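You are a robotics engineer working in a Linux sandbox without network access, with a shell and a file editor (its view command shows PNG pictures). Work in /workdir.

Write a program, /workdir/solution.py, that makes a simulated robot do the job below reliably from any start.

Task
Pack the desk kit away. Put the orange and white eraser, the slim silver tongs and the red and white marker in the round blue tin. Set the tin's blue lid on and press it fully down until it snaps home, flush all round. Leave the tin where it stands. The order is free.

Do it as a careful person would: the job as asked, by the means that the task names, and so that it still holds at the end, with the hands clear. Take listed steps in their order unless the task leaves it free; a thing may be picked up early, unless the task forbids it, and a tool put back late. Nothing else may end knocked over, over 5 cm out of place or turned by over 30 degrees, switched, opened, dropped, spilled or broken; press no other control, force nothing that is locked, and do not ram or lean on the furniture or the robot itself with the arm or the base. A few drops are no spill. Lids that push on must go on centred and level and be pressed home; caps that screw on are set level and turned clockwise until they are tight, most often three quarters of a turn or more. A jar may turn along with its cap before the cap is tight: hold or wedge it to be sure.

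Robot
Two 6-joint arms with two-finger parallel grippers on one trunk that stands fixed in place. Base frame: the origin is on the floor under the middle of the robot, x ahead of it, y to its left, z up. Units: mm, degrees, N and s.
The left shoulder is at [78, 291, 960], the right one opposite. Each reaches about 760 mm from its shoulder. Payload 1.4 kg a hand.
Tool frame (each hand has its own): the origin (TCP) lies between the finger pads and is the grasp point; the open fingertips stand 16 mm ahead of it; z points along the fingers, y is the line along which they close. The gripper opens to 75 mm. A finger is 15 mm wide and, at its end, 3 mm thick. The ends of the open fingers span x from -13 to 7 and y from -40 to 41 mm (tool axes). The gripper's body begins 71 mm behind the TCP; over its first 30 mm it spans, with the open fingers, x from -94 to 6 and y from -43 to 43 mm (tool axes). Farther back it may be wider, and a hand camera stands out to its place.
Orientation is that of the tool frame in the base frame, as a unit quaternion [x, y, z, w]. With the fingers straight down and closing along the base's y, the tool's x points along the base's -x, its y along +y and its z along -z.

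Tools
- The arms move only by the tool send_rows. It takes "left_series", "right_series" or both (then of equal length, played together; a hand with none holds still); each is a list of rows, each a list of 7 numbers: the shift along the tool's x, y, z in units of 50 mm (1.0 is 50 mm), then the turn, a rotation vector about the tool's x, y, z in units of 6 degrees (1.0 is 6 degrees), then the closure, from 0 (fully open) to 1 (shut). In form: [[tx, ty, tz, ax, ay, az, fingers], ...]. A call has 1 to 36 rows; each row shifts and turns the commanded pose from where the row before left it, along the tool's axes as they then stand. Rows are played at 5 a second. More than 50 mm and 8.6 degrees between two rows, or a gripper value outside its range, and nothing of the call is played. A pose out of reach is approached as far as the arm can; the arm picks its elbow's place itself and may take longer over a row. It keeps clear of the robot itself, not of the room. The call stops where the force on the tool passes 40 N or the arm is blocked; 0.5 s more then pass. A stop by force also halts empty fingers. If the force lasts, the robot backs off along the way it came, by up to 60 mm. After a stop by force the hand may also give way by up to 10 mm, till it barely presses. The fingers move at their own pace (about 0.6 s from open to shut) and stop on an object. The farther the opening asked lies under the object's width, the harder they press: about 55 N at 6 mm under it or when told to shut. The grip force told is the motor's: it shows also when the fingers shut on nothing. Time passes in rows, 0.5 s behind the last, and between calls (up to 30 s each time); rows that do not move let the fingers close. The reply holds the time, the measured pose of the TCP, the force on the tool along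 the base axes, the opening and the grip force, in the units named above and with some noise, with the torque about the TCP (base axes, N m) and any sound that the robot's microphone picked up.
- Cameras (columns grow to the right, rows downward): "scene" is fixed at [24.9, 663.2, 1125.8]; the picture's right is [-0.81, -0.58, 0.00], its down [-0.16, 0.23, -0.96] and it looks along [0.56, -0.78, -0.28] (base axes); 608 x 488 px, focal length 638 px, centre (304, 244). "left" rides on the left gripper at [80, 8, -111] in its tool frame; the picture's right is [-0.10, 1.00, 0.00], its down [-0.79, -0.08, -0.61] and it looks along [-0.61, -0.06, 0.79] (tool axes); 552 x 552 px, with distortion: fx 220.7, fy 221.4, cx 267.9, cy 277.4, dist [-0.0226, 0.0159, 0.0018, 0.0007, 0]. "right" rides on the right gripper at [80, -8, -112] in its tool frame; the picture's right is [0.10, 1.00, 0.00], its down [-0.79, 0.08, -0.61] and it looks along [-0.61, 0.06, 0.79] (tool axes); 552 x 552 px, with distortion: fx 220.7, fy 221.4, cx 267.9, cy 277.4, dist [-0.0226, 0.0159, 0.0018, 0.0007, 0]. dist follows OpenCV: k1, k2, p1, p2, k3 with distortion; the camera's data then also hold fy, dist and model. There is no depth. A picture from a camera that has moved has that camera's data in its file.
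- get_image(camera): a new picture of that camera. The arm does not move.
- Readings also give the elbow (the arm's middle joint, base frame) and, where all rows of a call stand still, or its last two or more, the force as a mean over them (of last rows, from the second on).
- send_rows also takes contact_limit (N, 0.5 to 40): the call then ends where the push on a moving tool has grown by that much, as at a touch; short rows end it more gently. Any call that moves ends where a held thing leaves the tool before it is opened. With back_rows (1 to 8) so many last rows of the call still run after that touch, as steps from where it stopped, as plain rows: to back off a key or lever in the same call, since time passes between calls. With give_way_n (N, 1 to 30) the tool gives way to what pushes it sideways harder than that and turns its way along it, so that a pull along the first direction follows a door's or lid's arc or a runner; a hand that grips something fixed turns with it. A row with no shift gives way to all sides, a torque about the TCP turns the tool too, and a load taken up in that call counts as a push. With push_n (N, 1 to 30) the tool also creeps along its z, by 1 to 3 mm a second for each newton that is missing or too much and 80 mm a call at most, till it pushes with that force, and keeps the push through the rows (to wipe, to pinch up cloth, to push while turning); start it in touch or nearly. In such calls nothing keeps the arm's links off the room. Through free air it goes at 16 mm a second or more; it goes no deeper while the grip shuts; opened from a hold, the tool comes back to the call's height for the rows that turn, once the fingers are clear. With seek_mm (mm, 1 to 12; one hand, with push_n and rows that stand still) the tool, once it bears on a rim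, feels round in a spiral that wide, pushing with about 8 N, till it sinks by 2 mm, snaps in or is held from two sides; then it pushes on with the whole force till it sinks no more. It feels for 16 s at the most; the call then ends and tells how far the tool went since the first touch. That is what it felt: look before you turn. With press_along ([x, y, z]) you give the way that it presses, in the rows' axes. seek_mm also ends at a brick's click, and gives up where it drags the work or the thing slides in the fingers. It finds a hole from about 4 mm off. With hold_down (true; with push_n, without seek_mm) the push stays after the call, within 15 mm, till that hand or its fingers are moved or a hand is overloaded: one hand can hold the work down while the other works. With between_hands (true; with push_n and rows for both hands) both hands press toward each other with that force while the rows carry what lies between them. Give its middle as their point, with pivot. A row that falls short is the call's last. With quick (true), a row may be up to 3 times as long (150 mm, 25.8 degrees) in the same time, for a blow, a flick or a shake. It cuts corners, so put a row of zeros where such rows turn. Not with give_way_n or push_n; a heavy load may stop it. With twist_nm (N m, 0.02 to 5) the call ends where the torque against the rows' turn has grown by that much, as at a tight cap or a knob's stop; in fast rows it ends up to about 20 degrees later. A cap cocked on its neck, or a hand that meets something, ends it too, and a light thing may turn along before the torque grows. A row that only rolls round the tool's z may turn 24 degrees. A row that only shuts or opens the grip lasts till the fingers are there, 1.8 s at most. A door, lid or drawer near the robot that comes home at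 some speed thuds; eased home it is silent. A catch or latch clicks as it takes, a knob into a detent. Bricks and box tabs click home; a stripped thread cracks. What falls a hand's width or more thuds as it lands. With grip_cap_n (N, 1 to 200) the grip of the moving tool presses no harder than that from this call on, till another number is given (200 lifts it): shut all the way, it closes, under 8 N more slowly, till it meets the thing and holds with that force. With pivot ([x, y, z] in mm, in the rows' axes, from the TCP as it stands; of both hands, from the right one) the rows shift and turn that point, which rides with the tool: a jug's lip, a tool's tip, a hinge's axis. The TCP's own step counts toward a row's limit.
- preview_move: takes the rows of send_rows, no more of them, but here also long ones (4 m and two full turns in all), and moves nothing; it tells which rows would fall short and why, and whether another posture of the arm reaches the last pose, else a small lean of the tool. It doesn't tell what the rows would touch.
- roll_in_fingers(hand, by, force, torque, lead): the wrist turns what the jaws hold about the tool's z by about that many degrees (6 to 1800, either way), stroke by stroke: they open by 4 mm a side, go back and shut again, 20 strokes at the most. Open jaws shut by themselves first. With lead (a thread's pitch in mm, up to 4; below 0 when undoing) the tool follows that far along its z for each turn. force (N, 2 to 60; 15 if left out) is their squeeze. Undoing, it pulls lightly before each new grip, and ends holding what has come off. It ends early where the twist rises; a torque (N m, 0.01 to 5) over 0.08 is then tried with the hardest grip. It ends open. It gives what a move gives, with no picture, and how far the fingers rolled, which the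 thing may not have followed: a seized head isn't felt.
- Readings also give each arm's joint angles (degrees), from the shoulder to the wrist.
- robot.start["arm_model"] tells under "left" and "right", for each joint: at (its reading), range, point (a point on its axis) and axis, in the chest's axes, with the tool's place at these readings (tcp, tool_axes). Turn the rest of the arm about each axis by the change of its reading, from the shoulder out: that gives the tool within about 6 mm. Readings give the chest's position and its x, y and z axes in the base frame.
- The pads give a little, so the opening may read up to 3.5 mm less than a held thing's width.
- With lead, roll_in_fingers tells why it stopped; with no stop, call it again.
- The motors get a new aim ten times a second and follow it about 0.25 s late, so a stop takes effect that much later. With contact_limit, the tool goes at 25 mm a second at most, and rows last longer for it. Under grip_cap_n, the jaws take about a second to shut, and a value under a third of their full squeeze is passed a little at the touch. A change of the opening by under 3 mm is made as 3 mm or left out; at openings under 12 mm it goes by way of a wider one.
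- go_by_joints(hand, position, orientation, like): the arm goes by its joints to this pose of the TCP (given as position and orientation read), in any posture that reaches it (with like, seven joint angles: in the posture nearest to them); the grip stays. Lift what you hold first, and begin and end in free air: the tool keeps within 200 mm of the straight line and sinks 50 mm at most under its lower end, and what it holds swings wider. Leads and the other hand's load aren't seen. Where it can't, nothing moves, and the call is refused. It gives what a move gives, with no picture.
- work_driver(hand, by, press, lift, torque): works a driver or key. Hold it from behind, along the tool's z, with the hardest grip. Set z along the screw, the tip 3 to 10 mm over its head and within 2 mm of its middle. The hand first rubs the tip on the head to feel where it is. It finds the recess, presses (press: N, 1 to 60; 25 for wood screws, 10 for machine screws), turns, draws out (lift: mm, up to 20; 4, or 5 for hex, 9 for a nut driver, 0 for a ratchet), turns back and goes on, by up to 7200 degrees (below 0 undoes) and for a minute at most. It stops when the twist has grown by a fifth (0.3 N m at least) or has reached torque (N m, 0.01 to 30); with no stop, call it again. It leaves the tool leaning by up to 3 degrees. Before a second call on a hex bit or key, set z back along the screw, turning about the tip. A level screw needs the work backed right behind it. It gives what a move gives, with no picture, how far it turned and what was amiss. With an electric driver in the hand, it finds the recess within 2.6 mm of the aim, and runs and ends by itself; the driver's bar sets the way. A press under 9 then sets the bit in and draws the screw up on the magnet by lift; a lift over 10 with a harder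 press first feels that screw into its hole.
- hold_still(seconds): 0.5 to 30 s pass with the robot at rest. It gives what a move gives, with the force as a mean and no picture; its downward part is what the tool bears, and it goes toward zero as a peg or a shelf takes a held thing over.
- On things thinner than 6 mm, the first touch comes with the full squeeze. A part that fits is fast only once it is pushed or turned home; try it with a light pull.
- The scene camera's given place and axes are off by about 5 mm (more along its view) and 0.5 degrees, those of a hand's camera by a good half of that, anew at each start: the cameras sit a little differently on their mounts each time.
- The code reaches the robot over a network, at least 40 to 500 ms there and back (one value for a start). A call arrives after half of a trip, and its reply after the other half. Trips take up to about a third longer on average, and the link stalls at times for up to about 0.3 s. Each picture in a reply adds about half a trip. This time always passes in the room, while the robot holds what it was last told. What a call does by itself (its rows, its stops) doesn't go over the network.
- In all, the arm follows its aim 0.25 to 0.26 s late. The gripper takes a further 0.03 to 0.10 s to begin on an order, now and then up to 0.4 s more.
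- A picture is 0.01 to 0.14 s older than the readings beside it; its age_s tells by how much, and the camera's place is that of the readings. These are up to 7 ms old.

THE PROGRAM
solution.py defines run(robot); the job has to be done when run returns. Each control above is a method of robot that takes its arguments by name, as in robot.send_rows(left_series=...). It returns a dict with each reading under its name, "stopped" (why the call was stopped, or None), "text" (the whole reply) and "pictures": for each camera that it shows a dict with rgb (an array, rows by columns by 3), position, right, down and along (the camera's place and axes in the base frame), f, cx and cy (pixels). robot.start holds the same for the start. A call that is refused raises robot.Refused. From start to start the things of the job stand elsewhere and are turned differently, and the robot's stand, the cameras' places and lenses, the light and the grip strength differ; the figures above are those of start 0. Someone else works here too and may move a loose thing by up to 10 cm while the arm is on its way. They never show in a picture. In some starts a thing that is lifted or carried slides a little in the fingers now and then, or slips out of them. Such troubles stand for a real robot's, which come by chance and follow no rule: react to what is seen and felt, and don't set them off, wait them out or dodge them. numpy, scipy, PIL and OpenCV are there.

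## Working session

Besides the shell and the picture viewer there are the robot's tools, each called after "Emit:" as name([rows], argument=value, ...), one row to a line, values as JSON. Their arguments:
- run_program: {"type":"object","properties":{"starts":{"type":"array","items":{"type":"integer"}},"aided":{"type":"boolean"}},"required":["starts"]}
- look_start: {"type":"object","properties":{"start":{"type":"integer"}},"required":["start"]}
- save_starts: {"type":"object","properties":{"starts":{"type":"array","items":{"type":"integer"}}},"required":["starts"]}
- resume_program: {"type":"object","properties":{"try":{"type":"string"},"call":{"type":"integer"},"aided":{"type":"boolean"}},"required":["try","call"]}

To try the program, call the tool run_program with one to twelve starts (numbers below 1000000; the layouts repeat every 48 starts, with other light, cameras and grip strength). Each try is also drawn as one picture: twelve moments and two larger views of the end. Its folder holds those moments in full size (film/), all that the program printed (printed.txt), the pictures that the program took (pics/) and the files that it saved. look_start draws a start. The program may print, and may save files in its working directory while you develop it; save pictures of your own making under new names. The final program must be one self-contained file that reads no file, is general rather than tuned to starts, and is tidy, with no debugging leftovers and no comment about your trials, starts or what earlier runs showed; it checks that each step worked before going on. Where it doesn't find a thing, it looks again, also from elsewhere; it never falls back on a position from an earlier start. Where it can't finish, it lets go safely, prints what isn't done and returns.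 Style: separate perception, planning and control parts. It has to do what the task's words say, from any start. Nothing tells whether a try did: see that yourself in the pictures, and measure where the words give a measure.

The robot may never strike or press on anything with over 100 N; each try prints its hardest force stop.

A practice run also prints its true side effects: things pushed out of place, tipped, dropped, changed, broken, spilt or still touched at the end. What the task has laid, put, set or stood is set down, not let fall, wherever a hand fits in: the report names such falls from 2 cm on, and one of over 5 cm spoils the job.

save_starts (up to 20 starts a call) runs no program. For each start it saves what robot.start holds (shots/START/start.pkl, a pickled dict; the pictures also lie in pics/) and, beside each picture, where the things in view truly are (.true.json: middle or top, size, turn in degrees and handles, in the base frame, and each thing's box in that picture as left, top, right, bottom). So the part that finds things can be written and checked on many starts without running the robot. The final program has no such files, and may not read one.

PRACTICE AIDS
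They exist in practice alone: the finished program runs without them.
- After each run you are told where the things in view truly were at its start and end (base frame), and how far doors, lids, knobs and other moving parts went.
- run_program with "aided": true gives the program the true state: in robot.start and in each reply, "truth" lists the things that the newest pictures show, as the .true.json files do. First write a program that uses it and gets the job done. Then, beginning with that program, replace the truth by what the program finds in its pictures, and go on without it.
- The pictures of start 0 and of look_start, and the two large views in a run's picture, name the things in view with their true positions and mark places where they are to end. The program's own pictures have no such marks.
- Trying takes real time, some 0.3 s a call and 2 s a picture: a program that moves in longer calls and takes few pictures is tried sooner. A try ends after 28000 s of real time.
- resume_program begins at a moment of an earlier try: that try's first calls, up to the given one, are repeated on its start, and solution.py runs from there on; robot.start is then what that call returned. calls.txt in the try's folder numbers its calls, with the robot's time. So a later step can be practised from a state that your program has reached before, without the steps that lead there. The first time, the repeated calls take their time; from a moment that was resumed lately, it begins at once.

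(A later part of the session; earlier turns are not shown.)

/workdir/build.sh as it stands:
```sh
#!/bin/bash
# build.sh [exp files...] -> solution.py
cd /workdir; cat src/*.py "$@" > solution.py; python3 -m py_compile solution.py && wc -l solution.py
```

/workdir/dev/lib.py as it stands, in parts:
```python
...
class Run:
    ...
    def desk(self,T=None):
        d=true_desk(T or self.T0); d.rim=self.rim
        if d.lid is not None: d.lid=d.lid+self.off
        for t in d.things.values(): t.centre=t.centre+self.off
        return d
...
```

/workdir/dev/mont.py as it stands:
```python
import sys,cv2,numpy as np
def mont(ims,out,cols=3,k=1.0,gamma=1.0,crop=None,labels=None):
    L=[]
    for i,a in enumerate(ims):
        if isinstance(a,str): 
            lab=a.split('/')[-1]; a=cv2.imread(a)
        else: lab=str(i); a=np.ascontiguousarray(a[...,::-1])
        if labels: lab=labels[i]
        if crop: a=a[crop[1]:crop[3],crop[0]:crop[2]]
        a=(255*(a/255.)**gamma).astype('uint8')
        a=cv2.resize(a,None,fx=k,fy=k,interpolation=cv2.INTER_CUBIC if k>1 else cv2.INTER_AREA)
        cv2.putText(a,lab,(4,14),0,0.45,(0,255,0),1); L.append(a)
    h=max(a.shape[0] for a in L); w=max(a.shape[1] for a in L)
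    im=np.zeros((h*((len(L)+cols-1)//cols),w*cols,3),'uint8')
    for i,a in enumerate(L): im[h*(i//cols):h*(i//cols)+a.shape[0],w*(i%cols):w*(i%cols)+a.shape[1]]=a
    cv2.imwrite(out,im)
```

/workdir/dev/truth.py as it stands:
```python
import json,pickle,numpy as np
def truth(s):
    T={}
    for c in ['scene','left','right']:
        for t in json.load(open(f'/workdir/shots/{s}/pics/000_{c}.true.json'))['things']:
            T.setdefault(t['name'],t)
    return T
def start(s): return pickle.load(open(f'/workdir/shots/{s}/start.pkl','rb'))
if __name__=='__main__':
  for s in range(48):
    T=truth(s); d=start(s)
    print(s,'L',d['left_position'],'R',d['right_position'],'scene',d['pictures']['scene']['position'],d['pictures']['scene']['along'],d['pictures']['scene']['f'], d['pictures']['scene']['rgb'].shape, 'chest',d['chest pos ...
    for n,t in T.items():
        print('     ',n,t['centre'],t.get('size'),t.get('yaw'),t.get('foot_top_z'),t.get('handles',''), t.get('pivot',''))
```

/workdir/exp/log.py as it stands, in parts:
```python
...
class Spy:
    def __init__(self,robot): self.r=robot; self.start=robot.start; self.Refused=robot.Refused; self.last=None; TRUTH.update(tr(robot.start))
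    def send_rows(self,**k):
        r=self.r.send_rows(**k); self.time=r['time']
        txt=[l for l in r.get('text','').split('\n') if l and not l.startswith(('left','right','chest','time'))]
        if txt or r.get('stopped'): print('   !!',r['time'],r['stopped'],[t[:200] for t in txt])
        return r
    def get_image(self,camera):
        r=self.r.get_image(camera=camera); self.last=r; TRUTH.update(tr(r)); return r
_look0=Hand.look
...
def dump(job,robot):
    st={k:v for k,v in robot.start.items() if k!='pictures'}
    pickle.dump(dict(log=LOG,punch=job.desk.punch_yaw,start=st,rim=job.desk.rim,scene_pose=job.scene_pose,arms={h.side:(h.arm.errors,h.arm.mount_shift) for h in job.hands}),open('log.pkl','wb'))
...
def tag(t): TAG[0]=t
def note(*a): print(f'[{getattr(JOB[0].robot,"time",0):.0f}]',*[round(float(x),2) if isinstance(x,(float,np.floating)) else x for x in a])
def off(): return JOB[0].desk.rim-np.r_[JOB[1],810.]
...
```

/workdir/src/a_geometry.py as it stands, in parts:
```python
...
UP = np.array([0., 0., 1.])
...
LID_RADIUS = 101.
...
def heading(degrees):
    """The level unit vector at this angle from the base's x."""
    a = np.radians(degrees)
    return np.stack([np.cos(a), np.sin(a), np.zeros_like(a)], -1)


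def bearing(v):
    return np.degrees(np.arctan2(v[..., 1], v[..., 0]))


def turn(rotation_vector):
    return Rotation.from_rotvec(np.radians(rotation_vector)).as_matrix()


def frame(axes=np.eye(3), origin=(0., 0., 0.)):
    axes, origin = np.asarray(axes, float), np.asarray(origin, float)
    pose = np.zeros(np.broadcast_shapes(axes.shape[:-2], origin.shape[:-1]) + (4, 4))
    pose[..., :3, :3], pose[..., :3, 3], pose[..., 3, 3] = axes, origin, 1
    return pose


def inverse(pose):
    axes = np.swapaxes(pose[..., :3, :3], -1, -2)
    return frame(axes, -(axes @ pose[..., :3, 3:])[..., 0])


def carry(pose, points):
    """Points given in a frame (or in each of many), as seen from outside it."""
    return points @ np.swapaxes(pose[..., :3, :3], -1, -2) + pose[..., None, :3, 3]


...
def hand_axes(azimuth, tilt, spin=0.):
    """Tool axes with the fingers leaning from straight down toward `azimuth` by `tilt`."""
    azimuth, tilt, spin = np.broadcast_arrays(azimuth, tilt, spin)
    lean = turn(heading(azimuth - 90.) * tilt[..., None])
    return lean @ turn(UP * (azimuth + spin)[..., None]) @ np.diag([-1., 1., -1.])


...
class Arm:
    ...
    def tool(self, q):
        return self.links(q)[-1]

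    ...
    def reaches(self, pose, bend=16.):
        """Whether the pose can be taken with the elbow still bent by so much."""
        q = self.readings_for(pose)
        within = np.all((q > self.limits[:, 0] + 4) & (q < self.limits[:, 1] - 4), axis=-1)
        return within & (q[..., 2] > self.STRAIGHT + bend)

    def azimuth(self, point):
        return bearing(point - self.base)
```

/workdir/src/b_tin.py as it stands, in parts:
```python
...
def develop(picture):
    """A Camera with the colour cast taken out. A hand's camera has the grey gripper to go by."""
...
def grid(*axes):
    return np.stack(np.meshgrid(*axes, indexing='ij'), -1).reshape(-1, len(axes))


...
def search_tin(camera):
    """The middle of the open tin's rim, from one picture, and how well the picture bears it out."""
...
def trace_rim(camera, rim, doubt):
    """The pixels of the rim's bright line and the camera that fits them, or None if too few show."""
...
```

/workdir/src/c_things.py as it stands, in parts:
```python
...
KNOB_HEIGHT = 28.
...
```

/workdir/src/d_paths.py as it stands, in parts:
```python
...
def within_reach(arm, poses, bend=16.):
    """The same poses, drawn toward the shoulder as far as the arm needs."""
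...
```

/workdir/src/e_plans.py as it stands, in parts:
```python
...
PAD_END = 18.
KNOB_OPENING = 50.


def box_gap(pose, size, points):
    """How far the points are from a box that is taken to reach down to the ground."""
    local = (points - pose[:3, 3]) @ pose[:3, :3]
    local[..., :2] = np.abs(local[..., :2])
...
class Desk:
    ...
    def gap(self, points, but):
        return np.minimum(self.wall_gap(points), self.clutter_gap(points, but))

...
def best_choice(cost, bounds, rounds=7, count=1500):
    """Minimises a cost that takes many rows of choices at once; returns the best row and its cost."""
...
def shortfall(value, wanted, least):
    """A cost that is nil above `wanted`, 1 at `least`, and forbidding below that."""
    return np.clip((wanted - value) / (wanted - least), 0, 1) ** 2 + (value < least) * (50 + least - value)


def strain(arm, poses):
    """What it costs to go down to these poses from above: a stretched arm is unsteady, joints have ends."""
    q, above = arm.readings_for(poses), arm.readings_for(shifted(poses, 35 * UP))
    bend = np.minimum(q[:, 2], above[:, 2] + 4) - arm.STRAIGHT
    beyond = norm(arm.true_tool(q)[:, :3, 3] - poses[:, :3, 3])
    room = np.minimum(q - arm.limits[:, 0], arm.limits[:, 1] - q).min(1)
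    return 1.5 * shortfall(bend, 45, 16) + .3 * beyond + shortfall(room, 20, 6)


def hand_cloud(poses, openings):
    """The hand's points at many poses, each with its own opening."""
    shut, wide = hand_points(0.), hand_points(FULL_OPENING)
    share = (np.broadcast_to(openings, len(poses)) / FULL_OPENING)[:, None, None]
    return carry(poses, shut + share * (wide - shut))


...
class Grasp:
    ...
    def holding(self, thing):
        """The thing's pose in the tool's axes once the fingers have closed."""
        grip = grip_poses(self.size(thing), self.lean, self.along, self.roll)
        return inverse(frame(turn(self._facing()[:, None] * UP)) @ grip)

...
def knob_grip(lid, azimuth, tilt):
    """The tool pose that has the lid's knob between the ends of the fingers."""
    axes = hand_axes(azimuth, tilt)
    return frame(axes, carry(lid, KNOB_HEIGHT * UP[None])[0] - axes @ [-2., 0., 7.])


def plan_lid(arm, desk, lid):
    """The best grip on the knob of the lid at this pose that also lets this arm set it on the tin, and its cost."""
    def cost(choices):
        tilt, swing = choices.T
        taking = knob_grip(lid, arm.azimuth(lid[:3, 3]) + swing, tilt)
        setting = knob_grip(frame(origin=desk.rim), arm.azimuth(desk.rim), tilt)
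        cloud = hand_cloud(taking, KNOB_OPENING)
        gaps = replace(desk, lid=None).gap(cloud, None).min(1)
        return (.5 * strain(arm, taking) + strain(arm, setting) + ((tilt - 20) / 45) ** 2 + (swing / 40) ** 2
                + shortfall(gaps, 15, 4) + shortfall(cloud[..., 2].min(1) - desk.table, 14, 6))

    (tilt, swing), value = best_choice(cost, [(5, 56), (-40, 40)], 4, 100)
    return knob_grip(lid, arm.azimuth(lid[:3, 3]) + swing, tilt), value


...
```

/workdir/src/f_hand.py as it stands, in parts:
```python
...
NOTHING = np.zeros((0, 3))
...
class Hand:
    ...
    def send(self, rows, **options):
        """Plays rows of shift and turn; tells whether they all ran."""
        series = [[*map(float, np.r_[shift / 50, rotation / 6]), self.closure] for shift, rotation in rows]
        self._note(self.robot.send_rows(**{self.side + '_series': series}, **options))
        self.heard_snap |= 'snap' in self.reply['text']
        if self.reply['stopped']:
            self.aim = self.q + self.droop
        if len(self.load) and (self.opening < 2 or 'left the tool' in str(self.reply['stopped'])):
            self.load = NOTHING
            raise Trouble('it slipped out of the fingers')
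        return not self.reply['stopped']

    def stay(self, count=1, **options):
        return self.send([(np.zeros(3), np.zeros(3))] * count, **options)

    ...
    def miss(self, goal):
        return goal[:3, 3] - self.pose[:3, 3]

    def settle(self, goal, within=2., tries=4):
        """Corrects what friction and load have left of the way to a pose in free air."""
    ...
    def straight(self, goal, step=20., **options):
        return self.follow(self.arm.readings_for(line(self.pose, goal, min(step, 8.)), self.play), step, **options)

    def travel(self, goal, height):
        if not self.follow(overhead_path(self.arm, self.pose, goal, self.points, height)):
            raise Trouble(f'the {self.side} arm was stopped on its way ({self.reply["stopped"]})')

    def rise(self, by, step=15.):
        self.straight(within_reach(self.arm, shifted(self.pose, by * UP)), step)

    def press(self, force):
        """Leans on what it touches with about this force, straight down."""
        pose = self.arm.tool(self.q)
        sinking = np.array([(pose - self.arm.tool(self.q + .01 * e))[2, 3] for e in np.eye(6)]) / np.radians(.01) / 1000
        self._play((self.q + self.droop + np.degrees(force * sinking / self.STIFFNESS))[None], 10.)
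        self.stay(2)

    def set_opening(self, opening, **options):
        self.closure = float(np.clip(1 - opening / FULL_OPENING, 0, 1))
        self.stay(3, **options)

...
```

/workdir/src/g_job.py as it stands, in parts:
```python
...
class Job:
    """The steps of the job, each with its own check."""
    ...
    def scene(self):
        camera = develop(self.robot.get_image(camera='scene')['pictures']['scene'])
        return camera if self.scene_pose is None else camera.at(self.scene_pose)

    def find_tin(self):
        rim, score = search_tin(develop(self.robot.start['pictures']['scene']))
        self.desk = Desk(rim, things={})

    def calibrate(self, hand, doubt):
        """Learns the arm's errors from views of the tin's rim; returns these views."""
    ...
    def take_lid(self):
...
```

```bash
cd /workdir && python3 - <<'E'
p='src/e_plans.py'; s=open(p).read()
a=s.index('def plan_lid(')
s=s[:a]+'''def least_tilt(arm, rim, bend):
    """How far the hand has to lean to reach the knob of the closed tin with the elbow still bent by so much."""
    tilts = np.arange(0., 90.)
    axes = hand_axes(arm.azimuth(rim), tilts)
    reached = arm.reaches(frame(axes, rim + (KNOB_HEIGHT - LID_DEPTH) * UP - axes @ KNOB_IN_TOOL), bend)
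    return tilts[reached.argmax()] if reached.any() else np.inf


def plan_lid(arm, desk, lid):
    """The best grip on the knob of the lid at this pose that also lets this arm set it on the tin, and its cost."""
    easy, least = (min(least_tilt(arm, desk.rim, bend), 99) for bend in (45, 26))

    def cost(choices):
        tilt, swing = choices.T
        taking = knob_grip(lid, arm.azimuth(lid[:3, 3]) + swing, tilt)
        cloud = hand_cloud(taking, KNOB_OPENING)
        gaps = replace(desk, lid=None).gap(cloud, None).min(1)
        return (.5 * strain(arm, taking) + ((tilt - 20) / 45) ** 2 + (swing / 40) ** 2
                + (np.maximum(easy - tilt, 0) / 15) ** 2 + shortfall(tilt - least, 0, -22)
                + shortfall(gaps, 15, 4) + shortfall(cloud[..., 2].min(1) - desk.table, 14, 6))

    (tilt, swing), value = best_choice(cost, [(5, 56), (-40, 40)], 4, 100)
    return knob_grip(lid, arm.azimuth(lid[:3, 3]) + swing, tilt), value


def lid_way(arm, rim, holding):
    """Tool poses that bring the held lid over the tin, hook its near edge over the rim, and lower the rest.

    Drawing the near edge against the wall centres the lid. Where the tin is far off, the hand
    leans further than when it took the lid, and the knob has to swivel in the fingers as it goes down.
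    """
    out = heading(arm.azimuth(rim))
    side = np.cross(out, UP)
    facing = turn(UP * (bearing(out) - bearing(inverse(holding)[:3, 1]) + 90))
    spare = np.clip(least_tilt(arm, rim, 26) - np.degrees(np.arccos(-holding[2, 2])), 0, 22)
    steep = max(spare, 4.)

    def pose(outward, edge_height, lean):
        height = edge_height + LID_RADIUS * np.sin(np.radians(lean))
        lid = frame(turn(lean * side) @ facing, rim + outward * out + height * UP)
        knob = carry(lid, KNOB_HEIGHT * UP[None])[0]
        return frame(turn(max(spare - lean, 0) * side), knob) @ frame(origin=-knob) @ lid @ inverse(holding)

    return ([pose(-7, 24, steep), pose(-7, 7, steep)],
            [pose(-7, -11, steep), pose(-3, -12, steep), pose(4, -12, steep)],
            [pose(4, -12, steep / 2), pose(3, -12, 0), pose(2, -16, 0)])
'''
s=s.replace('''    return frame(axes, carry(lid, KNOB_HEIGHT * UP[None])[0] - axes @ [-2., 0., 7.])''','''    return frame(axes, carry(lid, KNOB_HEIGHT * UP[None])[0] - axes @ KNOB_IN_TOOL)''')
s=s.replace('''KNOB_OPENING = 50.
''','''KNOB_OPENING = 50.
KNOB_IN_TOOL = np.array([-2., 0., 7.])
LID_DEPTH = 14.                         # of its lower edge under the rim, once it is home
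STAND_CORNER = np.array([165., 430., 885.])     # of the box that the arms stand on
HAND_CORNERS = np.vstack([grid([6., -97.], [-60., 60.], [-68.]), grid([107.], [-21., 21.], [-109., -141.])])
''')
s=s.replace('''    return 1.5 * shortfall(bend, 45, 16) + .3 * beyond + shortfall(room, 20, 6)''','''    corners = carry(arm.tool(q), HAND_CORNERS)
    off_stand = (np.abs(corners) - STAND_CORNER).max(2).min(1)
    return 1.5 * shortfall(bend, 45, 16) + .3 * beyond + shortfall(room, 20, 6) + shortfall(off_stand, 25, 0)''')
open(p,'w').write(s)

p='src/f_hand.py'; s=open(p).read()
s=s.replace('''        self.heard_snap |= 'snap' in self.reply['text']
        if self.reply['stopped']:
            self.aim = self.q + self.droop
''','''        text, stopped = self.reply['text'], self.reply['stopped']
        if 'snap' in text or 'pop' in text:
            self.heard_snap = text.rfind('snap') > text.rfind('pop')
        if stopped or 'out of reach' in text:
            self.aim = self.q + self.droop
''')
s=s.replace('''in str(self.reply['stopped'])):''','''in str(stopped)):''')
s=s.replace('''        return not self.reply['stopped']
''','''        return not stopped and 'out of reach' not in text
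''')
open(p,'w').write(s)

p='src/g_job.py'; s=open(p).read()
s=s.replace('''        rim, score = search_tin(develop(self.robot.start['pictures']['scene']))
''','''        camera = develop(self.robot.start['pictures']['scene'])
        rim, score = search_tin(camera)
        traced = trace_rim(camera, rim, 3.)
        rim = carry(camera.pose @ inverse(traced[1].pose), rim[None])[0]
''')
open(p,'w').write(s)

p='exp/log.py'; s=open(p).read()
s=s.replace("def note(*a): print(","OUT=open('log.txt','w',buffering=1)\ndef note(*a): print(").replace("else x for x in a])","else x for x in a],file=OUT)")
s=s.replace("""if l and not l.startswith(('left','right','chest','time'))]
        if txt or r.get('stopped'): print('   !!',r['time'],r['stopped'],[t[:200] for t in txt])""","""if l and not l.startswith(('left_','right_','chest','time','stops so','left joints','right joints'))]
        self.n+=1
        if txt or r.get('stopped'): note('   !!',[t[:200] for t in txt])""")
s=s.replace("self.last=None;","self.last=None; self.n=0;").replace("self.last=r;","self.last=r; self.n+=1;")
s=s.replace("""f'[{getattr(JOB[0].robot,"time",0):.0f}]'""","""f'[{getattr(JOB[0].robot,"time",0):.0f} #{JOB[0].robot.n}]'""")
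open(p,'w').write(s)
E
cat > exp/e11.py <<'E'

def peek(j,what):
    j.robot.get_image(camera='scene'); t=TRUTH['lid']; h=j.hands[1]; r=h.reply
    note(what,'lid',np.array(t['centre'][:2])-TRUTH['stamp tin']['centre'][:2],t['tilt'],t['foot_top_z'],'tin moved',np.array(TRUTH['stamp tin']['centre'][:2])-JOB[1],
         'tcp',h.pose[:3,3]-j.desk.rim,'lag',h.aim-h.q,'F',r.get('right_mean force',r['right_wrist_force']),'grip',r['right_finger_force'],h.opening)
def run(robot):
    robot=Spy(robot); j=Job(robot); JOB[:]=[j,np.array(TRUTH['stamp tin']['centre'][:2])]
    j.find_tin(); hand=j.hands[1]; tag('cal'); j.calibrate(hand,8.); desk=j.desk
    for _ in range(4):
        j.scene(); desk.lid=np.r_[TRUTH['lid']['centre'][:2],725.]+off()
        try: hand,holding=j.take_lid(); break
        except Trouble as t: note(t); hand.set_opening(50); hand.rise(60)
    over,hook,level=lid_way(hand.arm,desk.rim,holding)
    hand.travel(within_reach(hand.arm,over[0]),desk.rim[2]+20); hand.stay(); peek(j,'over')
    hand.straight(over[1],10); hand.settle(over[1]); peek(j,'near')
    for p in hook: hand.straight(p,4); peek(j,f'hook {hand.miss(p)}')
    hand.load=NOTHING
    hand.stay(2,grip_cap_n=4); peek(j,'light')
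    for p in level: hand.straight(p,4); peek(j,f'level {hand.miss(p)}')
    hand.set_opening(27,grip_cap_n=200); peek(j,'loose')
    for f in (2,4,6,8,10,13):
        hand.press(f); peek(j,f'press {f}')
    hand.straight(hand.pose); hand.rise(40); peek(j,'up')
    dump(j,robot)
E
./build.sh exp/log.py exp/e11.py
```

```text
1647 solution.py
```

Emit:
run_program(starts=[35,2], aided=true)

```text
start 35: the program crashed; ended at 62 s after 38 calls; force stops 0; side effects: none; picture: runs/021_start35/film.png
truly, at the start (base frame, mm): eraser middle [510.0, -171.0, 731.0], turned -148.0 degrees; stamp tin middle [709.0, 0.0, 767.0], turned 180.0 degrees; stamp tongs middle [632.0, 273.0, 726.0], turned 95.0 degrees; marker pen middle [707.0, 164.0, 734.0], turned -147.0 degrees; lid middle [659.0, -240.0, 742.0], turned -180.0 degrees
truly, at the end (base frame, mm): eraser middle [510.0, -171.0, 731.0], turned -148.0 degrees; stamp tin middle [709.0, 0.0, 767.0], turned 180.0 degrees; stamp tongs middle [632.0, 273.0, 726.0], turned 95.0 degrees; marker pen middle [707.0, 164.0, 734.0], turned -147.0 degrees; lid middle [672.0, -180.0, 784.0], turned 180.0 degrees; hole punch lever middle [729.0, 10.0, 787.0], turned to -0.0 degrees (shut 0.0, open 16.0); hole punch middle [729.0, 0.0, 748.0], turned 180.0 degrees; rubber stamp middle [909.0, -200.0, 764.0], turned -180.0 degrees; stamp tongs leg middle [642.0, 274.0, 731.0], turned to -0.0 degrees (shut 0.0, open 4.0)
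truly, parts that move: hole punch lever turns from 0 (shut) to 16 (open) degrees: -0 at the start, -0 to -0 on the way, -0 at the end; stamp tongs leg turns from 0 (shut) to 4 (open) degrees: -0 at the start, -0 to -0 on the way, -0 at the end
Traceback (most recent call last):
  File "solution.py", line 1637, in run
    hand.travel(within_reach(hand.arm,over[0]),desk.rim[2]+20); hand.stay(); peek(j,'over')
    ~~~~~~~~~~~^^^^^^^^^^^^^^^^^^^^^^^^^^^^^^^^^^^^^^^^^^^^^^^
  File "solution.py", line 1230, in travel
    if not self.follow(overhead_path(self.arm, self.pose, goal, self.points, height)):
           ~~~~~~~~~~~^^^^^^^^^^^^^^^^^^^^^^^^^^^^^^^^^^^^^^^^^^^^^^^^^^^^^^^^^^^^^^^
  File "solution.py", line 1207, in follow
    return self._play(np.array(aims), step, **options)
           ~~~~~~~~~~^^^^^^^^^^^^^^^^^^^^^^^^^^^^^^^^^
  File "solution.py", line 1198, in _play
    return all(self.send(rows[first:first + 36], **options) for first in range(0, len(rows), 36))
  File "solution.py", line 1198, in <genexpr>
    return all(self.send(rows[first:first + 36], **options) for first in range(0, len(rows), 36))
               ~~~~~~~~~^^^^^^^^^^^^^^^^^^^^^^^^^^^^^^^^^^^
  File "solution.py", line 1179, in send
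    raise Trouble('it slipped out of the fingers')
<run_path>.Trouble: it slipped out of the fingers

start 2: the program ran to its end; ended at 87 s after 82 calls; force stops 0; side effects: none; picture: runs/021_start2/film.png
truly, at the start (base frame, mm): eraser middle [428.0, -22.0, 731.0], turned 123.0 degrees; stamp tin middle [570.0, 25.0, 767.0], turned 180.0 degrees; stamp tongs middle [474.0, 175.0, 726.0], turned 69.0 degrees; marker pen middle [652.0, 208.0, 734.0], turned 8.0 degrees; lid middle [520.0, -215.0, 742.0], turned 180.0 degrees; stamp tongs leg middle [484.0, 171.0, 731.0], turned to -0.0 degrees (shut 0.0, open 4.0); hole punch lever middle [590.0, 35.0, 787.0], turned to -0.0 degrees (shut 0.0, open 16.0); hole punch middle [590.0, 25.0, 748.0], turned 180.0 degrees
truly, at the end (base frame, mm): eraser middle [428.0, -22.0, 731.0], turned 123.0 degrees; stamp tin middle [570.0, 25.0, 767.0], turned 180.0 degrees; stamp tongs middle [474.0, 175.0, 726.0], turned 69.0 degrees; marker pen middle [652.0, 208.0, 734.0], turned 8.0 degrees; lid middle [570.0, 25.0, 814.0], turned -158.0 degrees; hole punch lever middle [590.0, 35.0, 787.0], turned to -0.0 degrees (shut 0.0, open 16.0); hole punch middle [590.0, 25.0, 748.0], turned 180.0 degrees; stamp tongs leg middle [484.0, 171.0, 731.0], turned to -0.0 degrees (shut 0.0, open 4.0); rubber stamp middle [770.0, -175.0, 764.0], turned 180.0 degrees
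truly, parts that move: stamp tongs leg turns from 0 (shut) to 4 (open) degrees: -0 at the start, -0 to -0 on the way, -0 at the end; hole punch lever turns from 0 (shut) to 16 (open) degrees: -0 at the start, -0 to -0 on the way, -0 at the end
```

```bash
cd /workdir && cut -c1-250 runs/021_start35/log.txt runs/021_start2/log.txt
```

```text
[39 #25] cal right [0, 1, 2, 3, 4, 5, 6, 7] [0.35, 0.31, 0.27, 0.44, 0.44, 0.36, 0.31, 0.31] [728.6  -7.7 808.5] [-0.9 -0.7 -1.7]
[39 #26] lid plan right 4.31 52.89
[50 #30] hover lid 0.41 [2.3 2.  0. ]
[58 #35] shut 20.2 [-2.5 -0.6 -4. ]
[59 #37]    truth held lid true-model(out,left,up) [-1.5  1.7 -0.3] tilt 2 model tilt 2.18 z [747.0, 788.0] rel tin [ -57. -236.] tin moved [0. 0.]
[62 #38]    !! ['stopped in row 7 (right hand): the held thing left the tool; the commanded pose is now the measured one']
[33 #25] cal right [0, 1, 2, 3, 4, 5, 6, 7] [0.27, 0.26, 0.21, 0.3, 0.38, 0.32, 0.27, 0.16] [584.8  22.3 812. ] [ 4.9 -0.  -3.1]
[33 #26] lid plan right 0.19 38.0
[43 #30] hover lid 0.56 [ 0.9 -1.9  0. ]
[49 #34] shut 19.9 [-2.3 -0.1 -2.7]
[50 #36]    truth held lid true-model(out,left,up) [-1.2  1.1  0.2] tilt 1 model tilt 1.26 z [757.0, 796.0] rel tin [ -56. -244.] tin moved [0. 0.]
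[54 #39] over lid [-13.  -7.] 2 [828.0, 871.0] tin moved [0. 0.] tcp [-16.3  -7.5  58.6] lag [-0.1  0.1 -0.4 -0.9 -0.2 -0.1] F [-5.99, -4.01, -1.19] grip 54.8 19.9
[59 #45] near lid [-8. -4.] 4 [813.0, 860.0] tin moved [0. 0.] tcp [-10.9  -6.9  45.1] lag [-0.4 -0.4 -1.1 -0.2 -0.1  0.1] F [-4.3, -1.6, -2.5] grip 54.9 19.9
[61 #47] hook [-0.7 -0.3 -2.6] lid [-7. -4.] 4 [800.0, 849.0] tin moved [0. 0.] tcp [-10.4  -6.5  33.4] lag [-0.2  0.1  0.8 -1.1 -0.1  0.1] F [1.9, 1.5, 0.3] grip 55.3 19.9
[62 #49] hook [ 0.3  1.  -3. ] lid [-5. -3.] 4 [799.0, 849.0] tin moved [0. 0.] tcp [-8.  -5.7 32.8] lag [-0.1  0.5 -0.7 -0.8  0.2  0.1] F [-6.6, -2.5, -0.3] grip 54.6 19.9
[64 #51] hook [1.6 2.1 1.7] lid [-1.  0.] 3 [796.0, 843.0] tin moved [0. 0.] tcp [-3.3 -3.2 28. ] lag [-0.   0.2 -0.9 -0.4  0.2  0. ] F [-7.8, -4.4, -0.4] grip 55.0 19.9
[65 #53] light lid [0. 0.] 3 [796.0, 843.0] tin moved [0. 0.] tcp [-3.  -2.9 28.6] lag [-0.1  0.1 -0.6 -0.6  0.2  0. ] F [-6.28, -3.46, -1.05] grip 7.0 20.7
[66 #55] level [2.4 1.4 0.5] lid [0. 0.] 2 [797.0, 837.0] tin moved [0. 0.] tcp [-3.1 -1.8 25.8] lag [-0.1  0.6 -1.4 -0.1  0.   0. ] F [-12.9, -7.2, -0.8] grip 7.5 20.7
[68 #57] level [ 1.6  0.7 -0.6] lid [0. 0.] 0 [797.0, 832.0] tin moved [0. 0.] tcp [-2.1 -1.  23.6] lag [-0.1  0.5 -1.  -0.2 -0.4 -0. ] F [-9.3, -6.1, -1.7] grip 7.1 20.7
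[69 #59] level [ 0.6  0.3 -3.5] lid [1. 0.] 0 [797.0, 831.0] tin moved [0. 0.] tcp [-2.  -1.1 22.5] lag [-0.1  0.5  0.3 -1.1 -0.2 -0.1] F [2.0, 0.9, 3.0] grip 6.9 20.7
[71 #61] loose lid [0. 0.] 0 [797.0, 831.0] tin moved [0. 0.] tcp [-1.2 -1.6 22.8] lag [-0.1  0.5  0.2 -0.8 -0.6  0. ] F [-2.04, -1.4, 1.65] grip 0.0 26.7
[72 #62]    !! ['heard: snap']
[73 #64] press 2 lid [0. 0.] 0 [797.0, 831.0] tin moved [0. 0.] tcp [-1.1 -2.1 22.9] lag [-0.   0.3  0.1  1.1  0.1  0.2] F [3.33, 2.02, 0.94] grip 0.1 26.7
[75 #67] press 4 lid [0. 0.] 0 [797.0, 831.0] tin moved [0. 0.] tcp [-1.6 -2.6 22.2] lag [-0.1  1.1  0.6  2.2 -0.   0.1] F [4.71, 2.75, 3.43] grip 0.2 26.7
[77 #70] press 6 lid [0. 0.] 0 [797.0, 831.0] tin moved [0. 0.] tcp [-2.6 -2.  21.7] lag [-0.2  2.1  0.7  3.8  0.1  0.2] F [3.78, 1.95, 4.98] grip 0.0 26.7
[80 #73] press 8 lid [0. 0.] 0 [797.0, 831.0] tin moved [0. 0.] tcp [-2.3 -3.1 21.2] lag [0.  2.8 1.5 4.8 0.2 0.1] F [3.87, 2.46, 7.59] grip 0.0 26.7
[82 #76] press 10 lid [0. 0.] 0 [797.0, 831.0] tin moved [0. 0.] tcp [-2.7 -3.2 20.6] lag [-0.1  3.5  2.2  5.8  0.1  0.1] F [3.26, 2.21, 9.08] grip 0.1 26.7
[84 #79] press 13 lid [0. 0.] 0 [797.0, 831.0] tin moved [0. 0.] tcp [-3.8 -3.4 19.5] lag [-0.1  5.1  2.2  8.1  0.2  0.1] F [1.31, 0.43, 11.02] grip 0.1 26.7
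[87 #82] up lid [0. 0.] 0 [797.0, 831.0] tin moved [0. 0.] tcp [ 1.3 -0.7 65.5] lag [-0.1 -1.8  0.9 -0.7 -0.2 -0.1] F [-4.1, -3.1, -2.7] grip 0.1 26.7
```

```bash
cd /workdir && ls runs/021_start35/film runs/021_start2/pics | head -70 | tr '\n' ' '; cat > dev/t67.py <<'E'
from lib import *
import glob
fs=sorted(glob.glob('/workdir/runs/021_start2/pics/*scene.png'))
ims=[cv2.imread(f)[...,::-1] for f in fs]
mont([i[230:370,190:340] for i in ims[-12:]],'/workdir/pics/t67.png',6,2,.7,labels=[f[-13:] for f in fs[-12:]])
E
cd dev; python3 t67.py
```

```text
runs/021_start2/pics: 000_left.json 000_left.png 000_right.json 000_right.png 000_scene.json 000_scene.png 005_right.json 005_right.png 008_right.json 008_right.png 012_right.json 012_right.png 016_right.json 016_right.png 019_right.json 019_right.png 023_right.json 023_right.png 026_right.json 026_right.png 030_right.json 030_right.png 031_scene.json 031_scene.png 036_right.json 036_right.png 043_right.json 043_right.png 047_scene.json 047_scene.png 053_scene.json 053_scene.png 055_scene.json 055_scene.png 057_scene.json 057_scene.png 059_scene.json 059_scene.png 061_scene.json 061_scene.png 063_scene.json 063_scene.png 065_scene.json 065_scene.png 067_scene.json 067_scene.png 069_scene.json 069_scene.png 072_scene.json 072_scene.png 075_scene.json 075_scene.png 078_scene.json 078_scene.png 081_scene.json 081_scene.png 084_scene.json 084_scene.png 087_scene.json 087_scene.png 090_scene.json 090_scene.png  runs/021_start35/film: 00_0s.png 01_8s.png 02_13s.png 03_22s.png 04_29s.png 
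```

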